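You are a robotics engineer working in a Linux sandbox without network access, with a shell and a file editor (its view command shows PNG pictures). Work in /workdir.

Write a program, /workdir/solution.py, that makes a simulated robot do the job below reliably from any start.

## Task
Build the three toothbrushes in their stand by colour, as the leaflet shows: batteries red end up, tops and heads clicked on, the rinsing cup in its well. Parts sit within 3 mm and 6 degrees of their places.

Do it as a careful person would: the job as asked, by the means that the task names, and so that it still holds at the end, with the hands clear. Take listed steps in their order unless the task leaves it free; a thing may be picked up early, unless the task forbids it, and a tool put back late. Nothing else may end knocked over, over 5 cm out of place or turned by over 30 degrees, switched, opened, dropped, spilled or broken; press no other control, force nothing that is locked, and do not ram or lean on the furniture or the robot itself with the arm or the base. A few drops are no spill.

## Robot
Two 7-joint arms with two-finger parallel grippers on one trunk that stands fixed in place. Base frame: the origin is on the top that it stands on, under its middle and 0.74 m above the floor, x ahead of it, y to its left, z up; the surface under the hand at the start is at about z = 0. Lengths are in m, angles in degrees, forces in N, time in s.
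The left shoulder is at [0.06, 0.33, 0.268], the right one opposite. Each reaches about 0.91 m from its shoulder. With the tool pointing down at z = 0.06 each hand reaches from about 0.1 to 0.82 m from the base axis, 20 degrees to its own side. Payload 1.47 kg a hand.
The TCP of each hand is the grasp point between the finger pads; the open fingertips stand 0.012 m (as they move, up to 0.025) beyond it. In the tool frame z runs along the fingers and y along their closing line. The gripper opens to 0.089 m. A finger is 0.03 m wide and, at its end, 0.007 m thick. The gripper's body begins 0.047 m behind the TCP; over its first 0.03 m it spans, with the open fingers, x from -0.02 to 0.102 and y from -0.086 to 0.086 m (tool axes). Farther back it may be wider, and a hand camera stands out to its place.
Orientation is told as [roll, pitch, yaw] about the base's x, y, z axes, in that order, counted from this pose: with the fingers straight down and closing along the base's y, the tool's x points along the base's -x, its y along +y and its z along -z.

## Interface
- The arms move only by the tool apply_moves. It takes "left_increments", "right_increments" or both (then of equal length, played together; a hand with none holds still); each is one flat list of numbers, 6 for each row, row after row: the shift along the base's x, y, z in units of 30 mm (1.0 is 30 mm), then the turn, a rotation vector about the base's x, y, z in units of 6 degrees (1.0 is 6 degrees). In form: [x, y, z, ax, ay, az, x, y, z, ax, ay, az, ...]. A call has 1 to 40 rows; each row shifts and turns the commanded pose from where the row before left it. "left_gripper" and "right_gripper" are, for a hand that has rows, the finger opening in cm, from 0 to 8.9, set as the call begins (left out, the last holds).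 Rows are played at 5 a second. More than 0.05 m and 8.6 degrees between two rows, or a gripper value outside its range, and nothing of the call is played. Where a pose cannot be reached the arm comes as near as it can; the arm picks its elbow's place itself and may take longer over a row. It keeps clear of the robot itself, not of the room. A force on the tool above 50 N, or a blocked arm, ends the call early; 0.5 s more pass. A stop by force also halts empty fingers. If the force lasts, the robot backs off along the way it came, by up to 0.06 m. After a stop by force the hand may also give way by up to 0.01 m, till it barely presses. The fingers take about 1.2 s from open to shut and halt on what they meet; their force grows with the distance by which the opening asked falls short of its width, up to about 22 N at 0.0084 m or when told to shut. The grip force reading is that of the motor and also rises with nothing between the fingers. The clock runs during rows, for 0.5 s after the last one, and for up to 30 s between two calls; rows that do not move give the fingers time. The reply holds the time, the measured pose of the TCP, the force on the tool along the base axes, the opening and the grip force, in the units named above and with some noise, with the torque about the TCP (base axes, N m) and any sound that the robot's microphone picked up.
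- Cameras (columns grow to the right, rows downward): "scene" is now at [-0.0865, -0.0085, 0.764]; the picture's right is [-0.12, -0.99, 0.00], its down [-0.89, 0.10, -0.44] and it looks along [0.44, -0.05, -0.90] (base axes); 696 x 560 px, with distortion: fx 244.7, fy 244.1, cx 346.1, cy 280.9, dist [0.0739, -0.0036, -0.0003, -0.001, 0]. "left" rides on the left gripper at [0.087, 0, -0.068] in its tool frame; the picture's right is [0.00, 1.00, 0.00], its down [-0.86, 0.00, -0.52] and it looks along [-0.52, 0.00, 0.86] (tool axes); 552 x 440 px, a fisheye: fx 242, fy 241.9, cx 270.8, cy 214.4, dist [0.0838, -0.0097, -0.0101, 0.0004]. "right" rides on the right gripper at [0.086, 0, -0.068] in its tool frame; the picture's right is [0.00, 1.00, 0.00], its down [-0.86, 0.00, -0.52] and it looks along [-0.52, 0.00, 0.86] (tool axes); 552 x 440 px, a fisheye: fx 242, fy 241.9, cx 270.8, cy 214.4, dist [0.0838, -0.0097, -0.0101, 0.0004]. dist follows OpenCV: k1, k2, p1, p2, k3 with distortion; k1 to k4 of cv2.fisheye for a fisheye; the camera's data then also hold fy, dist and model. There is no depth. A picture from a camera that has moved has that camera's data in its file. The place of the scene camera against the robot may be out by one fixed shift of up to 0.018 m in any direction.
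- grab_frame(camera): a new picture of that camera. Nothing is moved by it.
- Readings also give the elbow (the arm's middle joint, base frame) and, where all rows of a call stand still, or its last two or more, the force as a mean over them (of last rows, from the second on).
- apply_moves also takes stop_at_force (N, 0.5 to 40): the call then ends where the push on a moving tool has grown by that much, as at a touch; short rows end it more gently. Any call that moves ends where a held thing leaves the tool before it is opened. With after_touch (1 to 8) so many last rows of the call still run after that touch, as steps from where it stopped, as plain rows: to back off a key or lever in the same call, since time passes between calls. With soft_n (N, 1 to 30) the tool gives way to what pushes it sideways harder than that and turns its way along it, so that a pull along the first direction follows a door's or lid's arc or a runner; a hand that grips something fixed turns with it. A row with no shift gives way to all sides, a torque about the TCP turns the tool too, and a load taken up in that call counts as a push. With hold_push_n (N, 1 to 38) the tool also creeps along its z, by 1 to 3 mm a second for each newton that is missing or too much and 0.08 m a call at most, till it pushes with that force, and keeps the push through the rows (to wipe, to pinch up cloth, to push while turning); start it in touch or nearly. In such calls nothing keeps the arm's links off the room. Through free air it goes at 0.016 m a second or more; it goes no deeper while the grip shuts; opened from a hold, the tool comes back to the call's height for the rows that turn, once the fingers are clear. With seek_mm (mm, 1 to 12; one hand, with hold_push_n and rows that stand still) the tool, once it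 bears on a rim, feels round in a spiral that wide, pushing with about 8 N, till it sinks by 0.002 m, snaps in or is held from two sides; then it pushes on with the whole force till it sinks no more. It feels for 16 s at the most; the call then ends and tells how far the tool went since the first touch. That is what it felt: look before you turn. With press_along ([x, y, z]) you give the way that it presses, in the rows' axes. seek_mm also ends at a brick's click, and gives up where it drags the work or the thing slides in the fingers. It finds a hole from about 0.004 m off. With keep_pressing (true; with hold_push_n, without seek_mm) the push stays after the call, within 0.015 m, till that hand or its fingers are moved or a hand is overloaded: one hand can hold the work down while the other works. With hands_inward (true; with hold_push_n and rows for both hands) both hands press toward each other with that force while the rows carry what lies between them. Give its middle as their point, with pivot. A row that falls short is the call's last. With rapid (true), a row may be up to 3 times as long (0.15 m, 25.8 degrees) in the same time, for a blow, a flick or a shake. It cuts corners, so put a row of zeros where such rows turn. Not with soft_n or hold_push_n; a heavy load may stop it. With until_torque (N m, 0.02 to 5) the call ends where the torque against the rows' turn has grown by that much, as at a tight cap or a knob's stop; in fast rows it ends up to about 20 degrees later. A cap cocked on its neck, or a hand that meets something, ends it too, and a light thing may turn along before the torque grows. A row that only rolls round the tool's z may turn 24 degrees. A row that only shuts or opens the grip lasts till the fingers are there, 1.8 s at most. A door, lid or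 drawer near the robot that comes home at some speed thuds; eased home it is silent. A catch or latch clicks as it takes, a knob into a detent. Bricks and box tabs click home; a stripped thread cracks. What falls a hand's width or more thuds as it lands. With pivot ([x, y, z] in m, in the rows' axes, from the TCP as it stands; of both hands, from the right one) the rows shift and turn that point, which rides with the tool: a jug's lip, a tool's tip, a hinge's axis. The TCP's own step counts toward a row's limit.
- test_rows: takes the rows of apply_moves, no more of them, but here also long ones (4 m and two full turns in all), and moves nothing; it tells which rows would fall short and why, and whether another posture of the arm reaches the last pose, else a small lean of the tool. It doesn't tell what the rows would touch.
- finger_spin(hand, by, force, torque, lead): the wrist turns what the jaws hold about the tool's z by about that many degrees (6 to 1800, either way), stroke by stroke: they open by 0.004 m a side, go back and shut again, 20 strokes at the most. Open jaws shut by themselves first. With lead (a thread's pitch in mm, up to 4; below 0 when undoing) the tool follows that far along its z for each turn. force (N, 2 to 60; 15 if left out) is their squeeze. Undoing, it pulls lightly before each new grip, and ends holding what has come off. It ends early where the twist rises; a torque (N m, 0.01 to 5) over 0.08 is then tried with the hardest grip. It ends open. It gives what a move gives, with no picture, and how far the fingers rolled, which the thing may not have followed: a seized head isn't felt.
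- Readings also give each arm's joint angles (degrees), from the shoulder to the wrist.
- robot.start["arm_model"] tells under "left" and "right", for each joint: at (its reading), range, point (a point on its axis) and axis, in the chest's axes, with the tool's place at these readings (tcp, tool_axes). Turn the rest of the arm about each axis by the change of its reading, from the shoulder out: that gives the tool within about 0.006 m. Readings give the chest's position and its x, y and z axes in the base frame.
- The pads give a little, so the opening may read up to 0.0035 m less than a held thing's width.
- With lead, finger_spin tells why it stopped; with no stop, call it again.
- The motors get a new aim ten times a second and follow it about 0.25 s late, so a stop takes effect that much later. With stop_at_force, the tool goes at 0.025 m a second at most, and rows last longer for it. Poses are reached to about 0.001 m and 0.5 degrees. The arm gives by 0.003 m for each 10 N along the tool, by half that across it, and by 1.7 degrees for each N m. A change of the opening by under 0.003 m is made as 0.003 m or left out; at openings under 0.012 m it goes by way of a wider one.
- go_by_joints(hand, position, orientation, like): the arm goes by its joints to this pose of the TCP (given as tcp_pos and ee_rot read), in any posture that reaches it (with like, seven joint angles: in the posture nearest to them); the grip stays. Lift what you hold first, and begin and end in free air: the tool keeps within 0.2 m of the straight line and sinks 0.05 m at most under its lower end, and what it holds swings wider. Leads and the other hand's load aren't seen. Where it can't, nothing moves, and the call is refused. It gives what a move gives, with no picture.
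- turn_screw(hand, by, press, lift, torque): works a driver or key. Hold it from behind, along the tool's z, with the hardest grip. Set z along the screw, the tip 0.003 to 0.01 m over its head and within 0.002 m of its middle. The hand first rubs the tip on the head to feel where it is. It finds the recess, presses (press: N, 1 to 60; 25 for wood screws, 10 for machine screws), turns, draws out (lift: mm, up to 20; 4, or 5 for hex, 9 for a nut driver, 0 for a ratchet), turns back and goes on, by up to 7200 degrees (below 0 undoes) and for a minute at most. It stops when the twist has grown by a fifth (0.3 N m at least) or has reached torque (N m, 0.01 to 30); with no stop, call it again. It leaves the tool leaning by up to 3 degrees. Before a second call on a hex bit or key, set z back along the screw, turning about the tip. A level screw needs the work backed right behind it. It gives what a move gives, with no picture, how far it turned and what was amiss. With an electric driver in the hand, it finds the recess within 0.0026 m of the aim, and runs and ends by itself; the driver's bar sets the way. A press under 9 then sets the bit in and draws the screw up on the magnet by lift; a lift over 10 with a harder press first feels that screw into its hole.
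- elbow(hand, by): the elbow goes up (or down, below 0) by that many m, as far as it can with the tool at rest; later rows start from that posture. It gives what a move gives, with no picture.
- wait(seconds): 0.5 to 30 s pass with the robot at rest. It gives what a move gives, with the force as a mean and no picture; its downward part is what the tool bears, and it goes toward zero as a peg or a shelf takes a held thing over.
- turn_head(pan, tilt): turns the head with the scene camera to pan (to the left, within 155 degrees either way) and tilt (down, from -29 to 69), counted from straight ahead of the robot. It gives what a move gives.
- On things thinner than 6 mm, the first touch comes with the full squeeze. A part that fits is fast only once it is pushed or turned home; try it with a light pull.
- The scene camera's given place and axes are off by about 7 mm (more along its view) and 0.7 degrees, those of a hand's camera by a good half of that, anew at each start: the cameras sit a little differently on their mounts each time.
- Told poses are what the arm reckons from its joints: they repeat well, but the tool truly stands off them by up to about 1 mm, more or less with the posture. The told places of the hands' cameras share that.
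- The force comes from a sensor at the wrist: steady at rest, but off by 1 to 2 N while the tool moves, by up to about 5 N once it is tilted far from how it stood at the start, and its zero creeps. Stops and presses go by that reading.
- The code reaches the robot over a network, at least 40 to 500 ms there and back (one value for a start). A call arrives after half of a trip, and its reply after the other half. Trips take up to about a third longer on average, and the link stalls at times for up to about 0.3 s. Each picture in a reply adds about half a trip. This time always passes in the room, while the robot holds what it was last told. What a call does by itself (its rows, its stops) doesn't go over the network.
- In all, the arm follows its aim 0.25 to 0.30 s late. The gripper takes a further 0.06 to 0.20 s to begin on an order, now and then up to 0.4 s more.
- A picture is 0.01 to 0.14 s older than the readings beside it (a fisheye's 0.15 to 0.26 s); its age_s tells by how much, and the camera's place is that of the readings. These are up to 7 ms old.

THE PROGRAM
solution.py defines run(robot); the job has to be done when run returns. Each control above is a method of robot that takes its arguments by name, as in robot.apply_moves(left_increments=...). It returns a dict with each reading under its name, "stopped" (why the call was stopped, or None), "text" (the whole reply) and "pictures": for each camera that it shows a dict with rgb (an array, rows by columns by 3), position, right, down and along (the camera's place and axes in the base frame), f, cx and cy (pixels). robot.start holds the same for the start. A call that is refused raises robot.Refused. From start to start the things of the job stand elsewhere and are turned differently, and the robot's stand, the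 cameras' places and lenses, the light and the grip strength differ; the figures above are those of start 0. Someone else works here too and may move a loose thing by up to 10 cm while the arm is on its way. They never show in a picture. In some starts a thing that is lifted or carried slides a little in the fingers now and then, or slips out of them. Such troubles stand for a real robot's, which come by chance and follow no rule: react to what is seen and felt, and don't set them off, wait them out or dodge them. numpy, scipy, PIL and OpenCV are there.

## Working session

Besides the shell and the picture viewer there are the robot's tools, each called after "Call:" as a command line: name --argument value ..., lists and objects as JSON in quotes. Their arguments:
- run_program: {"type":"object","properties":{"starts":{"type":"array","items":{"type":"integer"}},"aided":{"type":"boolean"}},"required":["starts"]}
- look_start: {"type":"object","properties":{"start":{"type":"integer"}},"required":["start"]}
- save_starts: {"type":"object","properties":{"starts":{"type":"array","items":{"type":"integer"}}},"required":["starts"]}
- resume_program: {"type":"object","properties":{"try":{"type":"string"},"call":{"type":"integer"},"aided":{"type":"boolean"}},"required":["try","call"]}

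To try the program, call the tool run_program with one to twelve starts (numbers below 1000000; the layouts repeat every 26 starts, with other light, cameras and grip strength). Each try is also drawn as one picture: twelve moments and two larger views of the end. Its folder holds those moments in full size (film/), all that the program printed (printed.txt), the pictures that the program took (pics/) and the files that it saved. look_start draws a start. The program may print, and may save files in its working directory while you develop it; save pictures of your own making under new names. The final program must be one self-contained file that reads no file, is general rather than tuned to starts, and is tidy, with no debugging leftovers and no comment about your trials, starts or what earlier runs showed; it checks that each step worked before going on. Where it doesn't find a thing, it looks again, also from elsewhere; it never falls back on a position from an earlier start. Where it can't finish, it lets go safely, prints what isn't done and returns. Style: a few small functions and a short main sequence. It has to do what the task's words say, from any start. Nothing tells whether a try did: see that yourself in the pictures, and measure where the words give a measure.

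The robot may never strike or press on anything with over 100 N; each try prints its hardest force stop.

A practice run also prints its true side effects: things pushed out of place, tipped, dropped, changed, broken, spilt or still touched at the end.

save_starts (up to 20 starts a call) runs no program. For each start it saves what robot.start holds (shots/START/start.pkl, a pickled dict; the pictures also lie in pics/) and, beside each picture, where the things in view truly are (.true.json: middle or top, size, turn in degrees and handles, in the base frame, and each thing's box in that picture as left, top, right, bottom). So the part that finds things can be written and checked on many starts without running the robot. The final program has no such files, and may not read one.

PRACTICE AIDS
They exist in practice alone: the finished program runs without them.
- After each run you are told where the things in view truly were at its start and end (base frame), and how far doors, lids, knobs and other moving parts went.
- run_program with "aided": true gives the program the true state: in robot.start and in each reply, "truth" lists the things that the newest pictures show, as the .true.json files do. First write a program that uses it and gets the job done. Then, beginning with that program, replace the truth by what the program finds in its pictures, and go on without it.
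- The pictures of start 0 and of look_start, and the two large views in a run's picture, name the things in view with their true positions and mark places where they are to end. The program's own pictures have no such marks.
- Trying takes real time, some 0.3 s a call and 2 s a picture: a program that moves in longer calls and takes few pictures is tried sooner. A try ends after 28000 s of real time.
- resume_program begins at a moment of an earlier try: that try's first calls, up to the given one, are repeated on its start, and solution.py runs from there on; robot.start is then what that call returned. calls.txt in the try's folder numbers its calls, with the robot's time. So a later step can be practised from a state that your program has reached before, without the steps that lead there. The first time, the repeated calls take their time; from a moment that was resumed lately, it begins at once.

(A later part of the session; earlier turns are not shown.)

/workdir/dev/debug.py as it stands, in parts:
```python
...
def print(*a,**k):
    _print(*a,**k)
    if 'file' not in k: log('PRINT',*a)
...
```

Call:
run_program --starts '[104,105,106,107,108,109,110,111,112,113]'

```text
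start 104: the program ran to its end; ended at 1264 s after 767 calls; force stops 0; side effects: none; picture: runs/038_start104/film.png
truly, at the start (base frame, m): toothbrush stand middle [0.217, 0.034, 0.015], turned -28.0 degrees; rinsing cup middle [0.231, -0.31, 0.041], turned 156.0 degrees; blue brush grip middle [0.46, 0.051, 0.037], turned 73.0 degrees; battery middle [0.287, -0.246, 0.025], turned -157.0 degrees; pink brush grip middle [0.343, 0.182, 0.037], turned 94.0 degrees; battery middle [0.354, -0.301, 0.025], turned 146.0 degrees; green brush grip middle [0.393, 0.086, 0.037], turned 117.0 degrees; battery middle [0.543, -0.172, 0.025], turned 138.0 degrees; blue motor top middle [0.285, 0.333, 0.014], turned -86.0 degrees; blue brush head middle [0.4, -0.176, 0.054], turned -89.0 degrees; pink motor top middle [0.456, 0.188, 0.014], turned -146.0 degrees; pink brush head middle [0.4, -0.226, 0.054], turned -89.0 degrees; green motor top middle [0.382, 0.363, 0.014], turned 50.0 degrees; green brush head middle [0.399, -0.126, 0.054], turned -89.0 degrees; parts block middle [0.373, -0.177, 0.016], turned -89.0 degrees; leaflet middle [0.653, 0.074, 0.133], turned -89.0 degrees
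truly, at the end (base frame, m): toothbrush stand middle [0.217, 0.034, 0.015], turned -28.0 degrees; rinsing cup middle [0.298, -0.004, 0.051], turned 157.0 degrees; blue brush grip middle [0.133, 0.083, 0.047], turned 31.0 degrees; pink brush grip middle [0.185, 0.055, 0.047], turned 49.0 degrees; green brush grip middle [0.238, 0.027, 0.047], turned 93.0 degrees; blue motor top middle [0.133, 0.083, 0.113], turned -27.0 degrees; blue brush head middle [0.132, 0.081, 0.171], turned -28.0 degrees; pink motor top middle [0.185, 0.055, 0.113], turned -29.0 degrees; pink brush head middle [0.184, 0.054, 0.171], turned -27.0 degrees; green motor top middle [0.238, 0.027, 0.113], turned -27.0 degrees; green brush head middle [0.238, 0.026, 0.171], turned -27.0 degrees
the blue top slipped out of the fingers; looking again
the pink head has slid in the fingers and may have turned; looking again
the toothbrushes are built and the cup is in its well

start 105: the program ran to its end; ended at 1053 s after 643 calls; force stops 0; side effects: none; picture: runs/038_start105/film.png
truly, at the start (base frame, m): toothbrush stand middle [0.25, -0.072, 0.015], turned -79.0 degrees; rinsing cup middle [0.293, -0.472, 0.041], turned -76.0 degrees; blue brush grip middle [0.25, 0.159, 0.037], turned 37.0 degrees; battery middle [0.429, -0.153, 0.025], turned -38.0 degrees; pink brush grip middle [0.367, 0.065, 0.037], turned -101.0 degrees; battery middle [0.211, -0.363, 0.025], turned 109.0 degrees; green brush grip middle [0.363, 0.005, 0.037], turned -125.0 degrees; battery middle [0.139, -0.241, 0.025], turned 173.0 degrees; blue motor top middle [0.27, 0.272, 0.014], turned -163.0 degrees; blue brush head middle [0.444, -0.309, 0.054], turned -93.0 degrees; pink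 motor top middle [0.327, 0.119, 0.014], turned 6.0 degrees; pink brush head middle [0.442, -0.359, 0.054], turned -93.0 degrees; green motor top middle [0.429, 0.208, 0.014], turned 102.0 degrees; green brush head middle [0.447, -0.259, 0.054], turned -93.0 degrees; parts block middle [0.418, -0.308, 0.016], turned -93.0 degrees; leaflet middle [0.601, -0.043, 0.133], turned -94.0 degrees
truly, at the end (base frame, m): toothbrush stand middle [0.25, -0.072, 0.015], turned -79.0 degrees; rinsing cup middle [0.272, -0.159, 0.051], turned -5.0 degrees; blue brush grip middle [0.235, 0.025, 0.047], turned 18.0 degrees; pink brush grip middle [0.247, -0.034, 0.047], turned -120.0 degrees; green brush grip middle [0.258, -0.092, 0.047], turned -129.0 degrees; blue motor top middle [0.235, 0.025, 0.113], turned -79.0 degrees; blue brush head middle [0.234, 0.025, 0.171], turned -79.0 degrees; pink motor top middle [0.247, -0.034, 0.113], turned -79.0 degrees; pink brush head middle [0.245, -0.034, 0.171], turned -79.0 degrees; green motor top middle [0.258, -0.092, 0.113], turned -79.0 degrees; green brush head middle [0.257, -0.093, 0.171], turned -80.0 degrees; parts block middle [0.417, -0.308, 0.016], turned -93.0 degrees
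the toothbrushes are built and the cup is in its well

start 106: the program ran to its end; ended at 1092 s after 618 calls; force stops 0; side effects: none; picture: runs/038_start106/film.png
truly, at the start (base frame, m): toothbrush stand middle [0.307, 0.04, 0.015], turned 91.0 degrees; rinsing cup middle [0.135, -0.432, 0.041], turned 21.0 degrees; blue brush grip middle [0.123, 0.075, 0.037], turned 117.0 degrees; battery middle [0.344, -0.205, 0.025], turned 149.0 degrees; pink brush grip middle [0.14, 0.178, 0.037], turned -168.0 degrees; battery middle [0.426, -0.143, 0.025], turned -54.0 degrees; green brush grip middle [0.181, 0.24, 0.037], turned -175.0 degrees; battery middle [0.54, -0.363, 0.025], turned 17.0 degrees; blue motor top middle [0.394, 0.363, 0.014], turned -65.0 degrees; blue brush head middle [0.448, -0.364, 0.054], turned -66.0 degrees; pink motor top middle [0.472, -0.041, 0.014], turned -127.0 degrees; pink brush head middle [0.468, -0.41, 0.054], turned -66.0 degrees; green motor top middle [0.429, 0.111, 0.014], turned 73.0 degrees; green brush head middle [0.428, -0.318, 0.054], turned -66.0 degrees; leaflet middle [0.641, -0.112, 0.133], turned -87.0 degrees; parts block middle [0.424, -0.375, 0.016], turned -66.0 degrees
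truly, at the end (base frame, m): toothbrush stand middle [0.307, 0.04, 0.015], turned 91.0 degrees; rinsing cup middle [0.302, 0.131, 0.051], turned 124.0 degrees; blue brush grip middle [0.303, -0.058, 0.047], turned 134.0 degrees; pink brush grip middle [0.303, 0.002, 0.047], turned -168.0 degrees; green brush grip middle [0.302, 0.062, 0.047], turned 155.0 degrees; blue motor top middle [0.303, -0.058, 0.113], turned 90.0 degrees; blue brush head middle [0.304, -0.058, 0.171], turned 90.0 degrees; pink motor top middle [0.303, 0.002, 0.113], turned 91.0 degrees; pink brush head middle [0.304, 0.002, 0.171], turned 90.0 degrees; green motor top middle [0.302, 0.062, 0.113], turned 90.0 degrees; green brush head middle [0.304, 0.062, 0.171], turned 91.0 degrees; parts block middle [0.424, -0.377, 0.016], turned -66.0 degrees
the toothbrushes are built and the cup is in its well

start 107: the program ran to its end; ended at 1090 s after 624 calls; force stops 0; side effects: none; picture: runs/038_start107/film.png
truly, at the start (base frame, m): toothbrush stand middle [0.275, 0.072, 0.015], turned 89.0 degrees; rinsing cup middle [0.272, -0.187, 0.041], turned 68.0 degrees; blue brush grip middle [0.464, 0.11, 0.037], turned 106.0 degrees; battery middle [0.435, -0.249, 0.025], turned 51.0 degrees; pink brush grip middle [0.482, 0.17, 0.037], turned -71.0 degrees; battery middle [0.41, -0.187, 0.025], turned -55.0 degrees; green brush grip middle [0.196, 0.45, 0.037], turned 37.0 degrees; battery middle [0.17, -0.071, 0.025], turned 76.0 degrees; blue motor top middle [0.276, 0.357, 0.014], turned 158.0 degrees; blue brush head middle [0.486, -0.067, 0.054], turned -110.0 degrees; pink motor top middle [0.381, 0.206, 0.014], turned -45.0 degrees; pink brush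 head middle [0.469, -0.115, 0.054], turned -110.0 degrees; green motor top middle [0.469, 0.396, 0.014], turned -141.0 degrees; green brush head middle [0.503, -0.02, 0.054], turned -110.0 degrees; parts block middle [0.461, -0.059, 0.016], turned -110.0 degrees; leaflet middle [0.659, 0.102, 0.133], turned -89.0 degrees
truly, at the end (base frame, m): toothbrush stand middle [0.275, 0.072, 0.015], turned 89.0 degrees; rinsing cup middle [0.272, 0.162, 0.051], turned 98.0 degrees; blue brush grip middle [0.269, -0.025, 0.047], turned 74.0 degrees; pink brush grip middle [0.27, 0.035, 0.047], turned -100.0 degrees; green brush grip middle [0.271, 0.094, 0.047], turned -69.0 degrees; blue motor top middle [0.269, -0.025, 0.113], turned 89.0 degrees; blue brush head middle [0.27, -0.025, 0.171], turned 89.0 degrees; pink motor top middle [0.27, 0.035, 0.113], turned 88.0 degrees; pink brush head middle [0.272, 0.035, 0.171], turned 89.0 degrees; green motor top middle [0.271, 0.094, 0.113], turned 90.0 degrees; green brush head middle [0.273, 0.094, 0.171], turned 89.0 degrees
the toothbrushes are built and the cup is in its well

start 108: the program ran to its end; ended at 1146 s after 653 calls; force stops 0; side effects: none; picture: runs/038_start108/film.png
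truly, at the start (base frame, m): toothbrush stand middle [0.198, -0.062, 0.015], turned 14.0 degrees; rinsing cup middle [0.129, -0.43, 0.041], turned -29.0 degrees; blue brush grip middle [0.223, 0.061, 0.037], turned -29.0 degrees; battery middle [0.532, -0.085, 0.025], turned 5.0 degrees; pink brush grip middle [0.384, 0.004, 0.037], turned -16.0 degrees; battery middle [0.419, -0.346, 0.025], turned -155.0 degrees; green brush grip middle [0.479, 0.204, 0.037], turned 177.0 degrees; battery middle [0.327, -0.202, 0.025], turned -99.0 degrees; blue motor top middle [0.402, 0.274, 0.014], turned 41.0 degrees; blue brush head middle [0.535, -0.282, 0.054], turned -101.0 degrees; pink motor top middle [0.351, 0.079, 0.014], turned -52.0 degrees; pink brush head middle [0.525, -0.331, 0.054], turned -101.0 degrees; green motor top middle [0.3, 0.132, 0.014], turned 106.0 degrees; green brush head middle [0.544, -0.232, 0.054], turned -101.0 degrees; leaflet middle [0.663, 0.066, 0.133], turned -89.0 degrees; parts block middle [0.509, -0.277, 0.016], turned -101.0 degrees
truly, at the end (base frame, m): toothbrush stand middle [0.198, -0.062, 0.015], turned 14.0 degrees; rinsing cup middle [0.285, -0.035, 0.051], turned 45.0 degrees; blue brush grip middle [0.103, -0.082, 0.047], turned -15.0 degrees; pink brush grip middle [0.161, -0.068, 0.047], turned 14.0 degrees; green brush grip middle [0.219, -0.053, 0.047], turned 132.0 degrees; blue motor top middle [0.103, -0.082, 0.113], turned 15.0 degrees; blue brush head middle [0.103, -0.083, 0.171], turned 13.0 degrees; pink motor top middle [0.161, -0.068, 0.113], turned 14.0 degrees; pink brush head middle [0.162, -0.07, 0.171], turned 13.0 degrees; green motor top middle [0.219, -0.053, 0.113], turned 14.0 degrees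; green brush head middle [0.22, -0.054, 0.171], turned 13.0 degrees; parts block middle [0.507, -0.278, 0.016], turned -101.0 degrees
the toothbrushes are built and the cup is in its well

start 109: the program ran to its end; ended at 1221 s after 613 calls; force stops 0; side effects: none; picture: runs/038_start109/film.png
truly, at the start (base frame, m): toothbrush stand middle [0.229, -0.038, 0.015], turned -16.0 degrees; rinsing cup middle [0.166, -0.3, 0.041], turned 88.0 degrees; blue brush grip middle [0.457, 0.004, 0.037], turned 162.0 degrees; battery middle [0.183, -0.159, 0.025], turned -144.0 degrees; pink brush grip middle [0.237, 0.178, 0.037], turned 49.0 degrees; battery middle [0.288, -0.226, 0.025], turned 99.0 degrees; green brush grip middle [0.318, 0.1, 0.037], turned 51.0 degrees; battery middle [0.453, -0.075, 0.025], turned 23.0 degrees; blue motor top middle [0.286, 0.329, 0.014], turned -83.0 degrees; blue brush head middle [0.427, -0.258, 0.054], turned -83.0 degrees; pink motor top middle [0.434, 0.171, 0.014], turned 144.0 degrees; pink brush head middle [0.433, -0.307, 0.054], turned -83.0 degrees; green motor top middle [0.508, 0.244, 0.014], turned 97.0 degrees; green brush head middle [0.42, -0.208, 0.054], turned -83.0 degrees; parts block middle [0.4, -0.261, 0.016], turned -83.0 degrees; leaflet middle [0.666, 0.045, 0.133], turned -91.0 degrees
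truly, at the end (base frame, m): toothbrush stand middle [0.229, -0.038, 0.015], turned -16.0 degrees; rinsing cup middle [0.317, -0.059, 0.051], turned 87.0 degrees; blue brush grip middle [0.137, -0.007, 0.047], turned -170.0 degrees; pink brush grip middle [0.194, -0.023, 0.047], turned 19.0 degrees; green brush grip middle [0.253, -0.04, 0.047], turned 48.0 degrees; blue motor top middle [0.137, -0.007, 0.113], turned -18.0 degrees; blue brush head middle [0.137, -0.008, 0.171], turned -16.0 degrees; pink motor top middle [0.194, -0.023, 0.113], turned -17.0 degrees; pink brush head middle [0.194, -0.025, 0.171], turned -16.0 degrees; green motor top middle [0.253, -0.04, 0.113], turned -15.0 degrees; green brush head middle [0.252, -0.042, 0.171], turned -15.0 degrees; parts block middle [0.4, -0.259, 0.016], turned -82.0 degrees
the toothbrushes are built and the cup is in its well

start 110: the program ran to its end; ended at 1112 s after 657 calls; force stops 0; side effects: none; picture: runs/038_start110/film.png
truly, at the start (base frame, m): toothbrush stand middle [0.319, 0.076, 0.015], turned -82.0 degrees; rinsing cup middle [0.203, -0.249, 0.041], turned 172.0 degrees; blue brush grip middle [0.544, 0.434, 0.037], turned -126.0 degrees; battery middle [0.425, -0.366, 0.025], turned -171.0 degrees; pink brush grip middle [0.212, 0.09, 0.037], turned 14.0 degrees; battery middle [0.309, -0.105, 0.025], turned -158.0 degrees; green brush grip middle [0.426, 0.148, 0.037], turned -85.0 degrees; battery middle [0.16, 0.09, 0.025], turned 102.0 degrees; blue motor top middle [0.27, 0.468, 0.014], turned 32.0 degrees; blue brush head middle [0.44, -0.175, 0.054], turned -96.0 degrees; pink motor top middle [0.24, 0.292, 0.014], turned -169.0 degrees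; pink brush head middle [0.436, -0.225, 0.054], turned -96.0 degrees; green motor top middle [0.297, 0.387, 0.014], turned -171.0 degrees; green brush head middle [0.445, -0.125, 0.054], turned -96.0 degrees; parts block middle [0.414, -0.172, 0.016], turned -96.0 degrees; leaflet middle [0.567, 0.149, 0.133], turned -93.0 degrees
truly, at the end (base frame, m): toothbrush stand middle [0.32, 0.076, 0.015], turned -82.0 degrees; rinsing cup middle [0.336, -0.013, 0.051], turned 90.0 degrees; blue brush grip middle [0.31, 0.174, 0.047], turned -164.0 degrees; pink brush grip middle [0.318, 0.114, 0.047], turned 55.0 degrees; green brush grip middle [0.327, 0.055, 0.047], turned -109.0 degrees; blue motor top middle [0.31, 0.174, 0.113], turned -81.0 degrees; blue brush head middle [0.308, 0.174, 0.171], turned -82.0 degrees; pink motor top middle [0.318, 0.114, 0.113], turned -80.0 degrees; pink brush head middle [0.317, 0.114, 0.171], turned -82.0 degrees; green motor top middle [0.327, 0.055, 0.113], turned -82.0 degrees; green brush head middle [0.325, 0.055, 0.171], turned -82.0 degrees
the toothbrushes are built and the cup is in its well

start 111: the program ran to its end; ended at 1149 s after 571 calls; force stops 0; side effects: none; picture: runs/038_start111/film.png
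truly, at the start (base frame, m): toothbrush stand middle [0.379, -0.165, 0.015], turned -164.0 degrees; rinsing cup middle [0.296, -0.53, 0.041], turned -140.0 degrees; blue brush grip middle [0.173, 0.225, 0.037], turned 125.0 degrees; battery middle [0.334, -0.339, 0.025], turned -34.0 degrees; pink brush grip middle [0.389, 0.078, 0.037], turned -15.0 degrees; battery middle [0.238, -0.441, 0.025], turned -83.0 degrees; green brush grip middle [0.265, 0.286, 0.037], turned 129.0 degrees; battery middle [0.212, -0.207, 0.025], turned 54.0 degrees; blue motor top middle [0.47, 0.2, 0.014], turned -3.0 degrees; blue brush head middle [0.461, -0.421, 0.054], turned -99.0 degrees; pink motor top middle [0.306, -0.021, 0.037], turned -87.0 degrees; pink brush head middle [0.454, -0.47, 0.054], turned -99.0 degrees; green motor top middle [0.319, 0.035, 0.037], turned -76.0 degrees; green brush head middle [0.469, -0.371, 0.054], turned -99.0 degrees; parts block middle [0.435, -0.417, 0.016], turned -99.0 degrees; leaflet middle [0.651, -0.159, 0.133], turned -86.0 degrees
truly, at the end (base frame, m): toothbrush stand middle [0.379, -0.165, 0.015], turned -164.0 degrees; rinsing cup middle [0.294, -0.193, 0.051], turned -60.0 degrees; blue brush grip middle [0.475, -0.142, 0.047], turned -100.0 degrees; battery middle [0.359, -0.175, 0.071], turned -3.0 degrees; pink brush grip middle [0.417, -0.159, 0.047], turned -35.0 degrees; green brush grip middle [0.359, -0.175, 0.047], turned 123.0 degrees; blue motor top middle [0.475, -0.142, 0.113], turned -165.0 degrees; blue brush head middle [0.474, -0.141, 0.171], turned -165.0 degrees; pink motor top middle [0.417, -0.159, 0.113], turned -164.0 degrees; pink brush head middle [0.416, -0.157, 0.171], turned -165.0 degrees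; green motor top middle [0.359, -0.175, 0.113], turned -165.0 degrees; green brush head middle [0.358, -0.173, 0.171], turned -165.0 degrees; parts block middle [0.435, -0.416, 0.016], turned -99.0 degrees
the toothbrushes are built and the cup is in its well

start 112: the program ran to its end; ended at 1238 s after 670 calls; force stops 0; side effects: none; picture: runs/038_start112/film.png
truly, at the start (base frame, m): toothbrush stand middle [0.226, 0.132, 0.015], turned 140.0 degrees; rinsing cup middle [0.336, -0.335, 0.041], turned -132.0 degrees; blue brush grip middle [0.336, 0.304, 0.037], turned -108.0 degrees; battery middle [0.125, -0.179, 0.025], turned 115.0 degrees; pink brush grip middle [0.497, 0.326, 0.037], turned 91.0 degrees; battery middle [0.521, -0.064, 0.025], turned -38.0 degrees; green brush grip middle [0.232, 0.499, 0.037], turned -99.0 degrees; battery middle [0.406, 0.051, 0.025], turned 66.0 degrees; blue motor top middle [0.48, 0.404, 0.014], turned 138.0 degrees; blue brush head middle [0.408, -0.183, 0.054], turned -99.0 degrees; pink motor top middle [0.446, 0.233, 0.014], turned 105.0 degrees; pink brush head middle [0.4, -0.232, 0.054], turned -99.0 degrees; green motor top middle [0.361, 0.382, 0.014], turned -116.0 degrees; green brush head middle [0.416, -0.133, 0.054], turned -99.0 degrees; leaflet middle [0.66, 0.115, 0.133], turned -90.0 degrees; parts block middle [0.382, -0.179, 0.016], turned -99.0 degrees
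truly, at the end (base frame, m): toothbrush stand middle [0.226, 0.132, 0.015], turned 140.0 degrees; rinsing cup middle [0.154, 0.188, 0.051], turned 130.0 degrees; blue brush grip middle [0.297, 0.067, 0.047], turned -148.0 degrees; pink brush grip middle [0.251, 0.105, 0.047], turned 34.0 degrees; green brush grip middle [0.206, 0.144, 0.047], turned 160.0 degrees; blue motor top middle [0.297, 0.067, 0.113], turned 138.0 degrees; blue brush head middle [0.298, 0.068, 0.171], turned 140.0 degrees; pink motor top middle [0.251, 0.105, 0.113], turned 140.0 degrees; pink brush head middle [0.252, 0.106, 0.171], turned 140.0 degrees; green motor top middle [0.206, 0.144, 0.113], turned 140.0 degrees; green brush head middle [0.208, 0.145, 0.171], turned 140.0 degrees
the toothbrushes are built and the cup is in its well

start 113: the program ran to its end; ended at 1241 s after 660 calls; force stops 0; side effects: none; picture: runs/038_start113/film.png
truly, at the start (base frame, m): toothbrush stand middle [0.262, -0.031, 0.015], turned 75.0 degrees; rinsing cup middle [0.272, -0.414, 0.041], turned -2.0 degrees; blue brush grip middle [0.531, 0.315, 0.037], turned -97.0 degrees; battery middle [0.425, -0.067, 0.025], turned 137.0 degrees; pink brush grip middle [0.206, 0.33, 0.037], turned 64.0 degrees; battery middle [0.385, -0.063, 0.025], turned -168.0 degrees; green brush grip middle [0.402, 0.322, 0.037], turned -40.0 degrees; battery middle [0.42, -0.01, 0.025], turned -89.0 degrees; blue motor top middle [0.607, 0.305, 0.014], turned -27.0 degrees; blue brush head middle [0.482, -0.241, 0.054], turned -100.0 degrees; pink motor top middle [0.417, 0.173, 0.014], turned -138.0 degrees; pink brush head middle [0.473, -0.29, 0.054], turned -100.0 degrees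; green motor top middle [0.437, 0.265, 0.014], turned 178.0 degrees; green brush head middle [0.491, -0.191, 0.054], turned -100.0 degrees; parts block middle [0.456, -0.236, 0.016], turned -100.0 degrees; leaflet middle [0.671, 0.028, 0.133], turned -92.0 degrees
truly, at the end (base frame, m): toothbrush stand middle [0.262, -0.031, 0.015], turned 75.0 degrees; rinsing cup middle [0.281, 0.057, 0.051], turned 88.0 degrees; blue brush grip middle [0.232, -0.124, 0.047], turned -157.0 degrees; pink brush grip middle [0.248, -0.066, 0.047], turned 110.0 degrees; green brush grip middle [0.263, -0.008, 0.047], turned -100.0 degrees; blue motor top middle [0.232, -0.124, 0.113], turned 73.0 degrees; blue brush head middle [0.234, -0.124, 0.171], turned 75.0 degrees; pink motor top middle [0.248, -0.066, 0.113], turned 76.0 degrees; pink brush head middle [0.25, -0.066, 0.171], turned 75.0 degrees; green motor top middle [0.263, -0.008, 0.113], turned 74.0 degrees; green brush head middle [0.265, -0.008, 0.171], turned 74.0 degrees; parts block middle [0.455, -0.236, 0.016], turned -101.0 degrees
the toothbrushes are built and the cup is in its well
```

```bash
cd /workdir && ls runs/038_start104 runs/038_start104/film | head -40; ls dev; cat runs/038_start104/printed.txt; tail -5 runs/038_start104/calls.txt
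```

```text
runs/038_start104:
calls.txt
film
film.png
pics
printed.txt
solution.py

runs/038_start104/film:
00_0s.png
01_38s.png
02_89s.png
03_139s.png
04_195s.png
05_316s.png
06_435s.png
07_673s.png
08_787s.png
09_921s.png
10_1133s.png
11_1264s.png
arm.py
cal0.py
col.py
collect.py
debug.py
dropkinds.py
drops.py
faced_heads.pkl
hand.py
hand2.py
heads.pkl
held_heads.pkl
lib0.py
lib1.py
m0.pkl
meas.py
mont.py
off.py
p2.py
p3.py
p4.py
p5.py
plan.py
prof.py
room.py
st.py
sub.py
t1.py
t10.py
t11.py
t12.py
t13.py
t14.py
t15.py
t16.py
t17.py
t18.py
t18b.py
t19.py
t2.py
t20.py
t21.py
t22.py
t23.py
t24.py
t25.py
t26.py
t27.py
t28.py
t29.py
t3.py
t30.py
t31.py
t32.py
t33.pkl
t33.py
t34.py
t35.py
t36.py
t37.py
t38.py
t39.py
t4.py
t40.py
t41.py
t42.py
t43.py
t5.py
t6.py
t7.py
t8.py
t9.py
vis0.py
x_elbow.py
x_face.py
x_j.py
x_m.py
the blue top slipped out of the fingers; looking again
the pink head has slid in the fingers and may have turned; looking again
the toothbrushes are built and the cup is in its well
763 1257.2 s wait
764 1257.3 s grab_frame
765 1259.2 s apply_moves
766 1261.7 s go_by_joints
767 1264.2 s go_by_joints
```

View /workdir/runs/038_start104/film.png

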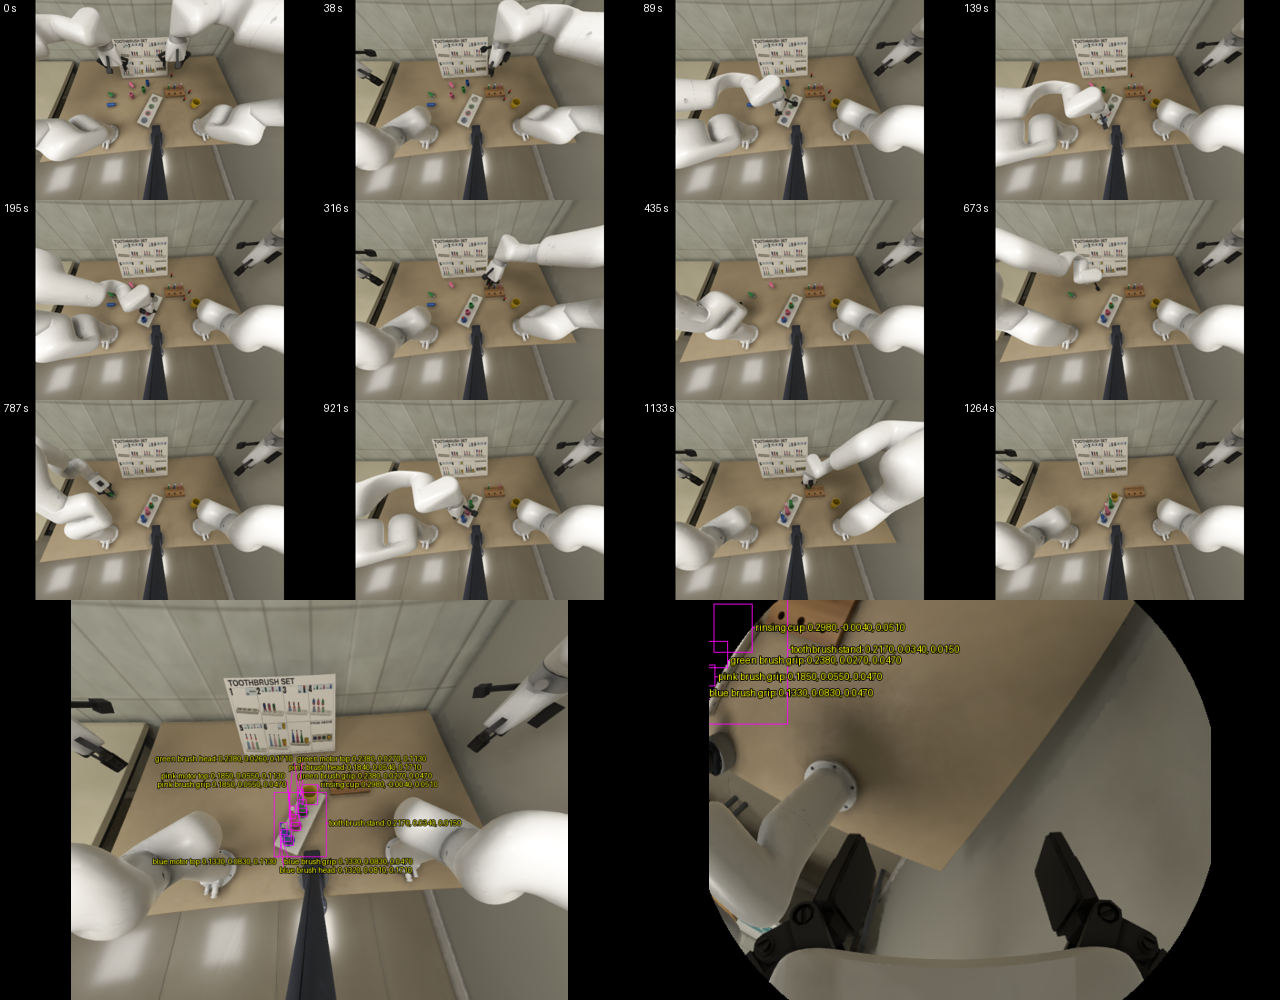

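```bash
cd /workdir && cat > dev/chk.py <<'EOF'
"""stdin: start sx sy syaw | cup x y | (grip x y, top yaw, head x y yaw) x3 ; in mm and degrees"""
import sys,numpy as np
for l in sys.stdin:
    v=list(map(float,l.replace('|',' ').split()))
    if not v: continue
    s,sx,sy,yaw,cx,cy=v[:6]; a=np.radians(yaw+90); R=np.array([[np.cos(a),-np.sin(a)],[np.sin(a),np.cos(a)]])
    loc=lambda x,y:R.T@[x-sx,y-sy]+[-4.5,-37.25]
    cup=loc(cx,cy)-[0,-126.5]; g=[];h=[];t=[]
    for k,w in enumerate((60,0,-60)):
        gx,gy,ty,hx,hy,hyaw=v[6+6*k:12+6*k]
        g.append(np.hypot(*(loc(gx,gy)-[0,w]))); h.append(np.hypot(*(loc(hx,hy)-[-1.7,w]))); t+=[(ty-yaw+180)%360-180,(hyaw-yaw+180)%360-180]
    print(int(s),'cup',np.round(cup,1),'grips',np.round(g,1),'heads',np.round(h,1),'yaw',np.abs(t).max())
EOF
python3 dev/chk.py <<'EOF'
104 217 34 -28 | 298 -4 | 133 83 -27 132 81 -28 | 185 55 -29 184 54 -27 | 238 27 -27 238 26 -27
105 250 -72 -79 | 272 -159 | 235 25 -79 234 25 -79 | 247 -34 -79 245 -34 -79 | 258 -92 -79 257 -93 -80
106 307 40 91 | 302 131 | 303 -58 90 304 -58 90 | 303 2 91 304 2 90 | 302 62 90 304 62 91
107 275 72 89 | 272 162 | 269 -25 89 270 -25 89 | 270 35 88 272 35 89 | 271 94 90 273 94 89
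108 198 -62 14 | 285 -35 | 103 -82 15 103 -83 13 | 161 -68 14 162 -70 13 | 219 -53 14 220 -54 13
109 229 -38 -16 | 317 -59 | 137 -7 -18 137 -8 -16 | 194 -23 -17 194 -25 -16 | 253 -40 -15 252 -42 -15
110 320 76 -82 | 336 -13 | 310 174 -81 308 174 -82 | 318 114 -80 317 114 -82 | 327 55 -82 325 55 -82
111 379 -165 -164 | 294 -193 | 475 -142 -165 474 -141 -165 | 417 -159 -164 416 -157 -165 | 359 -175 -165 358 -173 -165
112 226 132 140 | 154 188 | 297 67 138 298 68 140 | 251 105 140 252 106 140 | 206 144 140 208 145 140
113 262 -31 75 | 281 57 | 232 -124 73 234 -124 75 | 248 -66 76 250 -66 75 | 263 -8 74 265 -8 74
EOF
ls runs/038_start109/pics | tail -6
```

```text
104 cup [-0.  -0.1] grips [0.7 1.3 1.2] heads [1.2 1.4 0.5] yaw 1.0
105 cup [ 0.5 -0.3] grips [1.1 0.7 1.7] heads [1.  1.1 0.8] yaw 1.0
106 cup [-1.1 -1.8] grips [1.4 0.7 0.7] heads [2.  1.1 0.7] yaw 1.0
107 cup [ 0.1 -0.7] grips [0.3 0.2 0.8] heads [0.5 0.5 0.9] yaw 1.0
108 cup [ 0.7 -1.7] grips [1.  1.4 0.9] heads [0.2 1.9 0.6] yaw 1.0
109 cup [-0.4 -1.1] grips [0.3 0.6 0.9] heads [0.9 0.1 0.6] yaw 2.0
110 cup [-1.  -1.1] grips [1.4 1.4 1.1] heads [1.8 0.9 1.5] yaw 2.0
111 cup [-1.  -0.2] grips [1.4 1.  0.9] heads [0.8 0.6 1. ] yaw 1.0
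112 cup [-1.1 -1.9] grips [1.1 0.8 0.9] heads [1.  0.7 1.3] yaw 2.0
113 cup [-0.1 -0.7] grips [0.5 0.2 0.6] heads [0.2 0.4 0.4] yaw 2.0
652_left.json
652_left.png
659_left.json
659_left.png
667_left.json
667_left.png
```

```bash
cd /workdir && python3 - <<'EOF'
from PIL import Image
import glob
ims=[]
for s in range(104,114):
    f=sorted(glob.glob(f'runs/038_start{s}/pics/*.png'))[-3]
    im=Image.open(f).crop((126,20,426,320)); ims.append(im)
W=Image.new('RGB',(1500,600))
for i,im in enumerate(ims): W.paste(im,(300*(i%5),300*(i//5)))
W.save('v.png')
EOF
```

```text
(no output)
```

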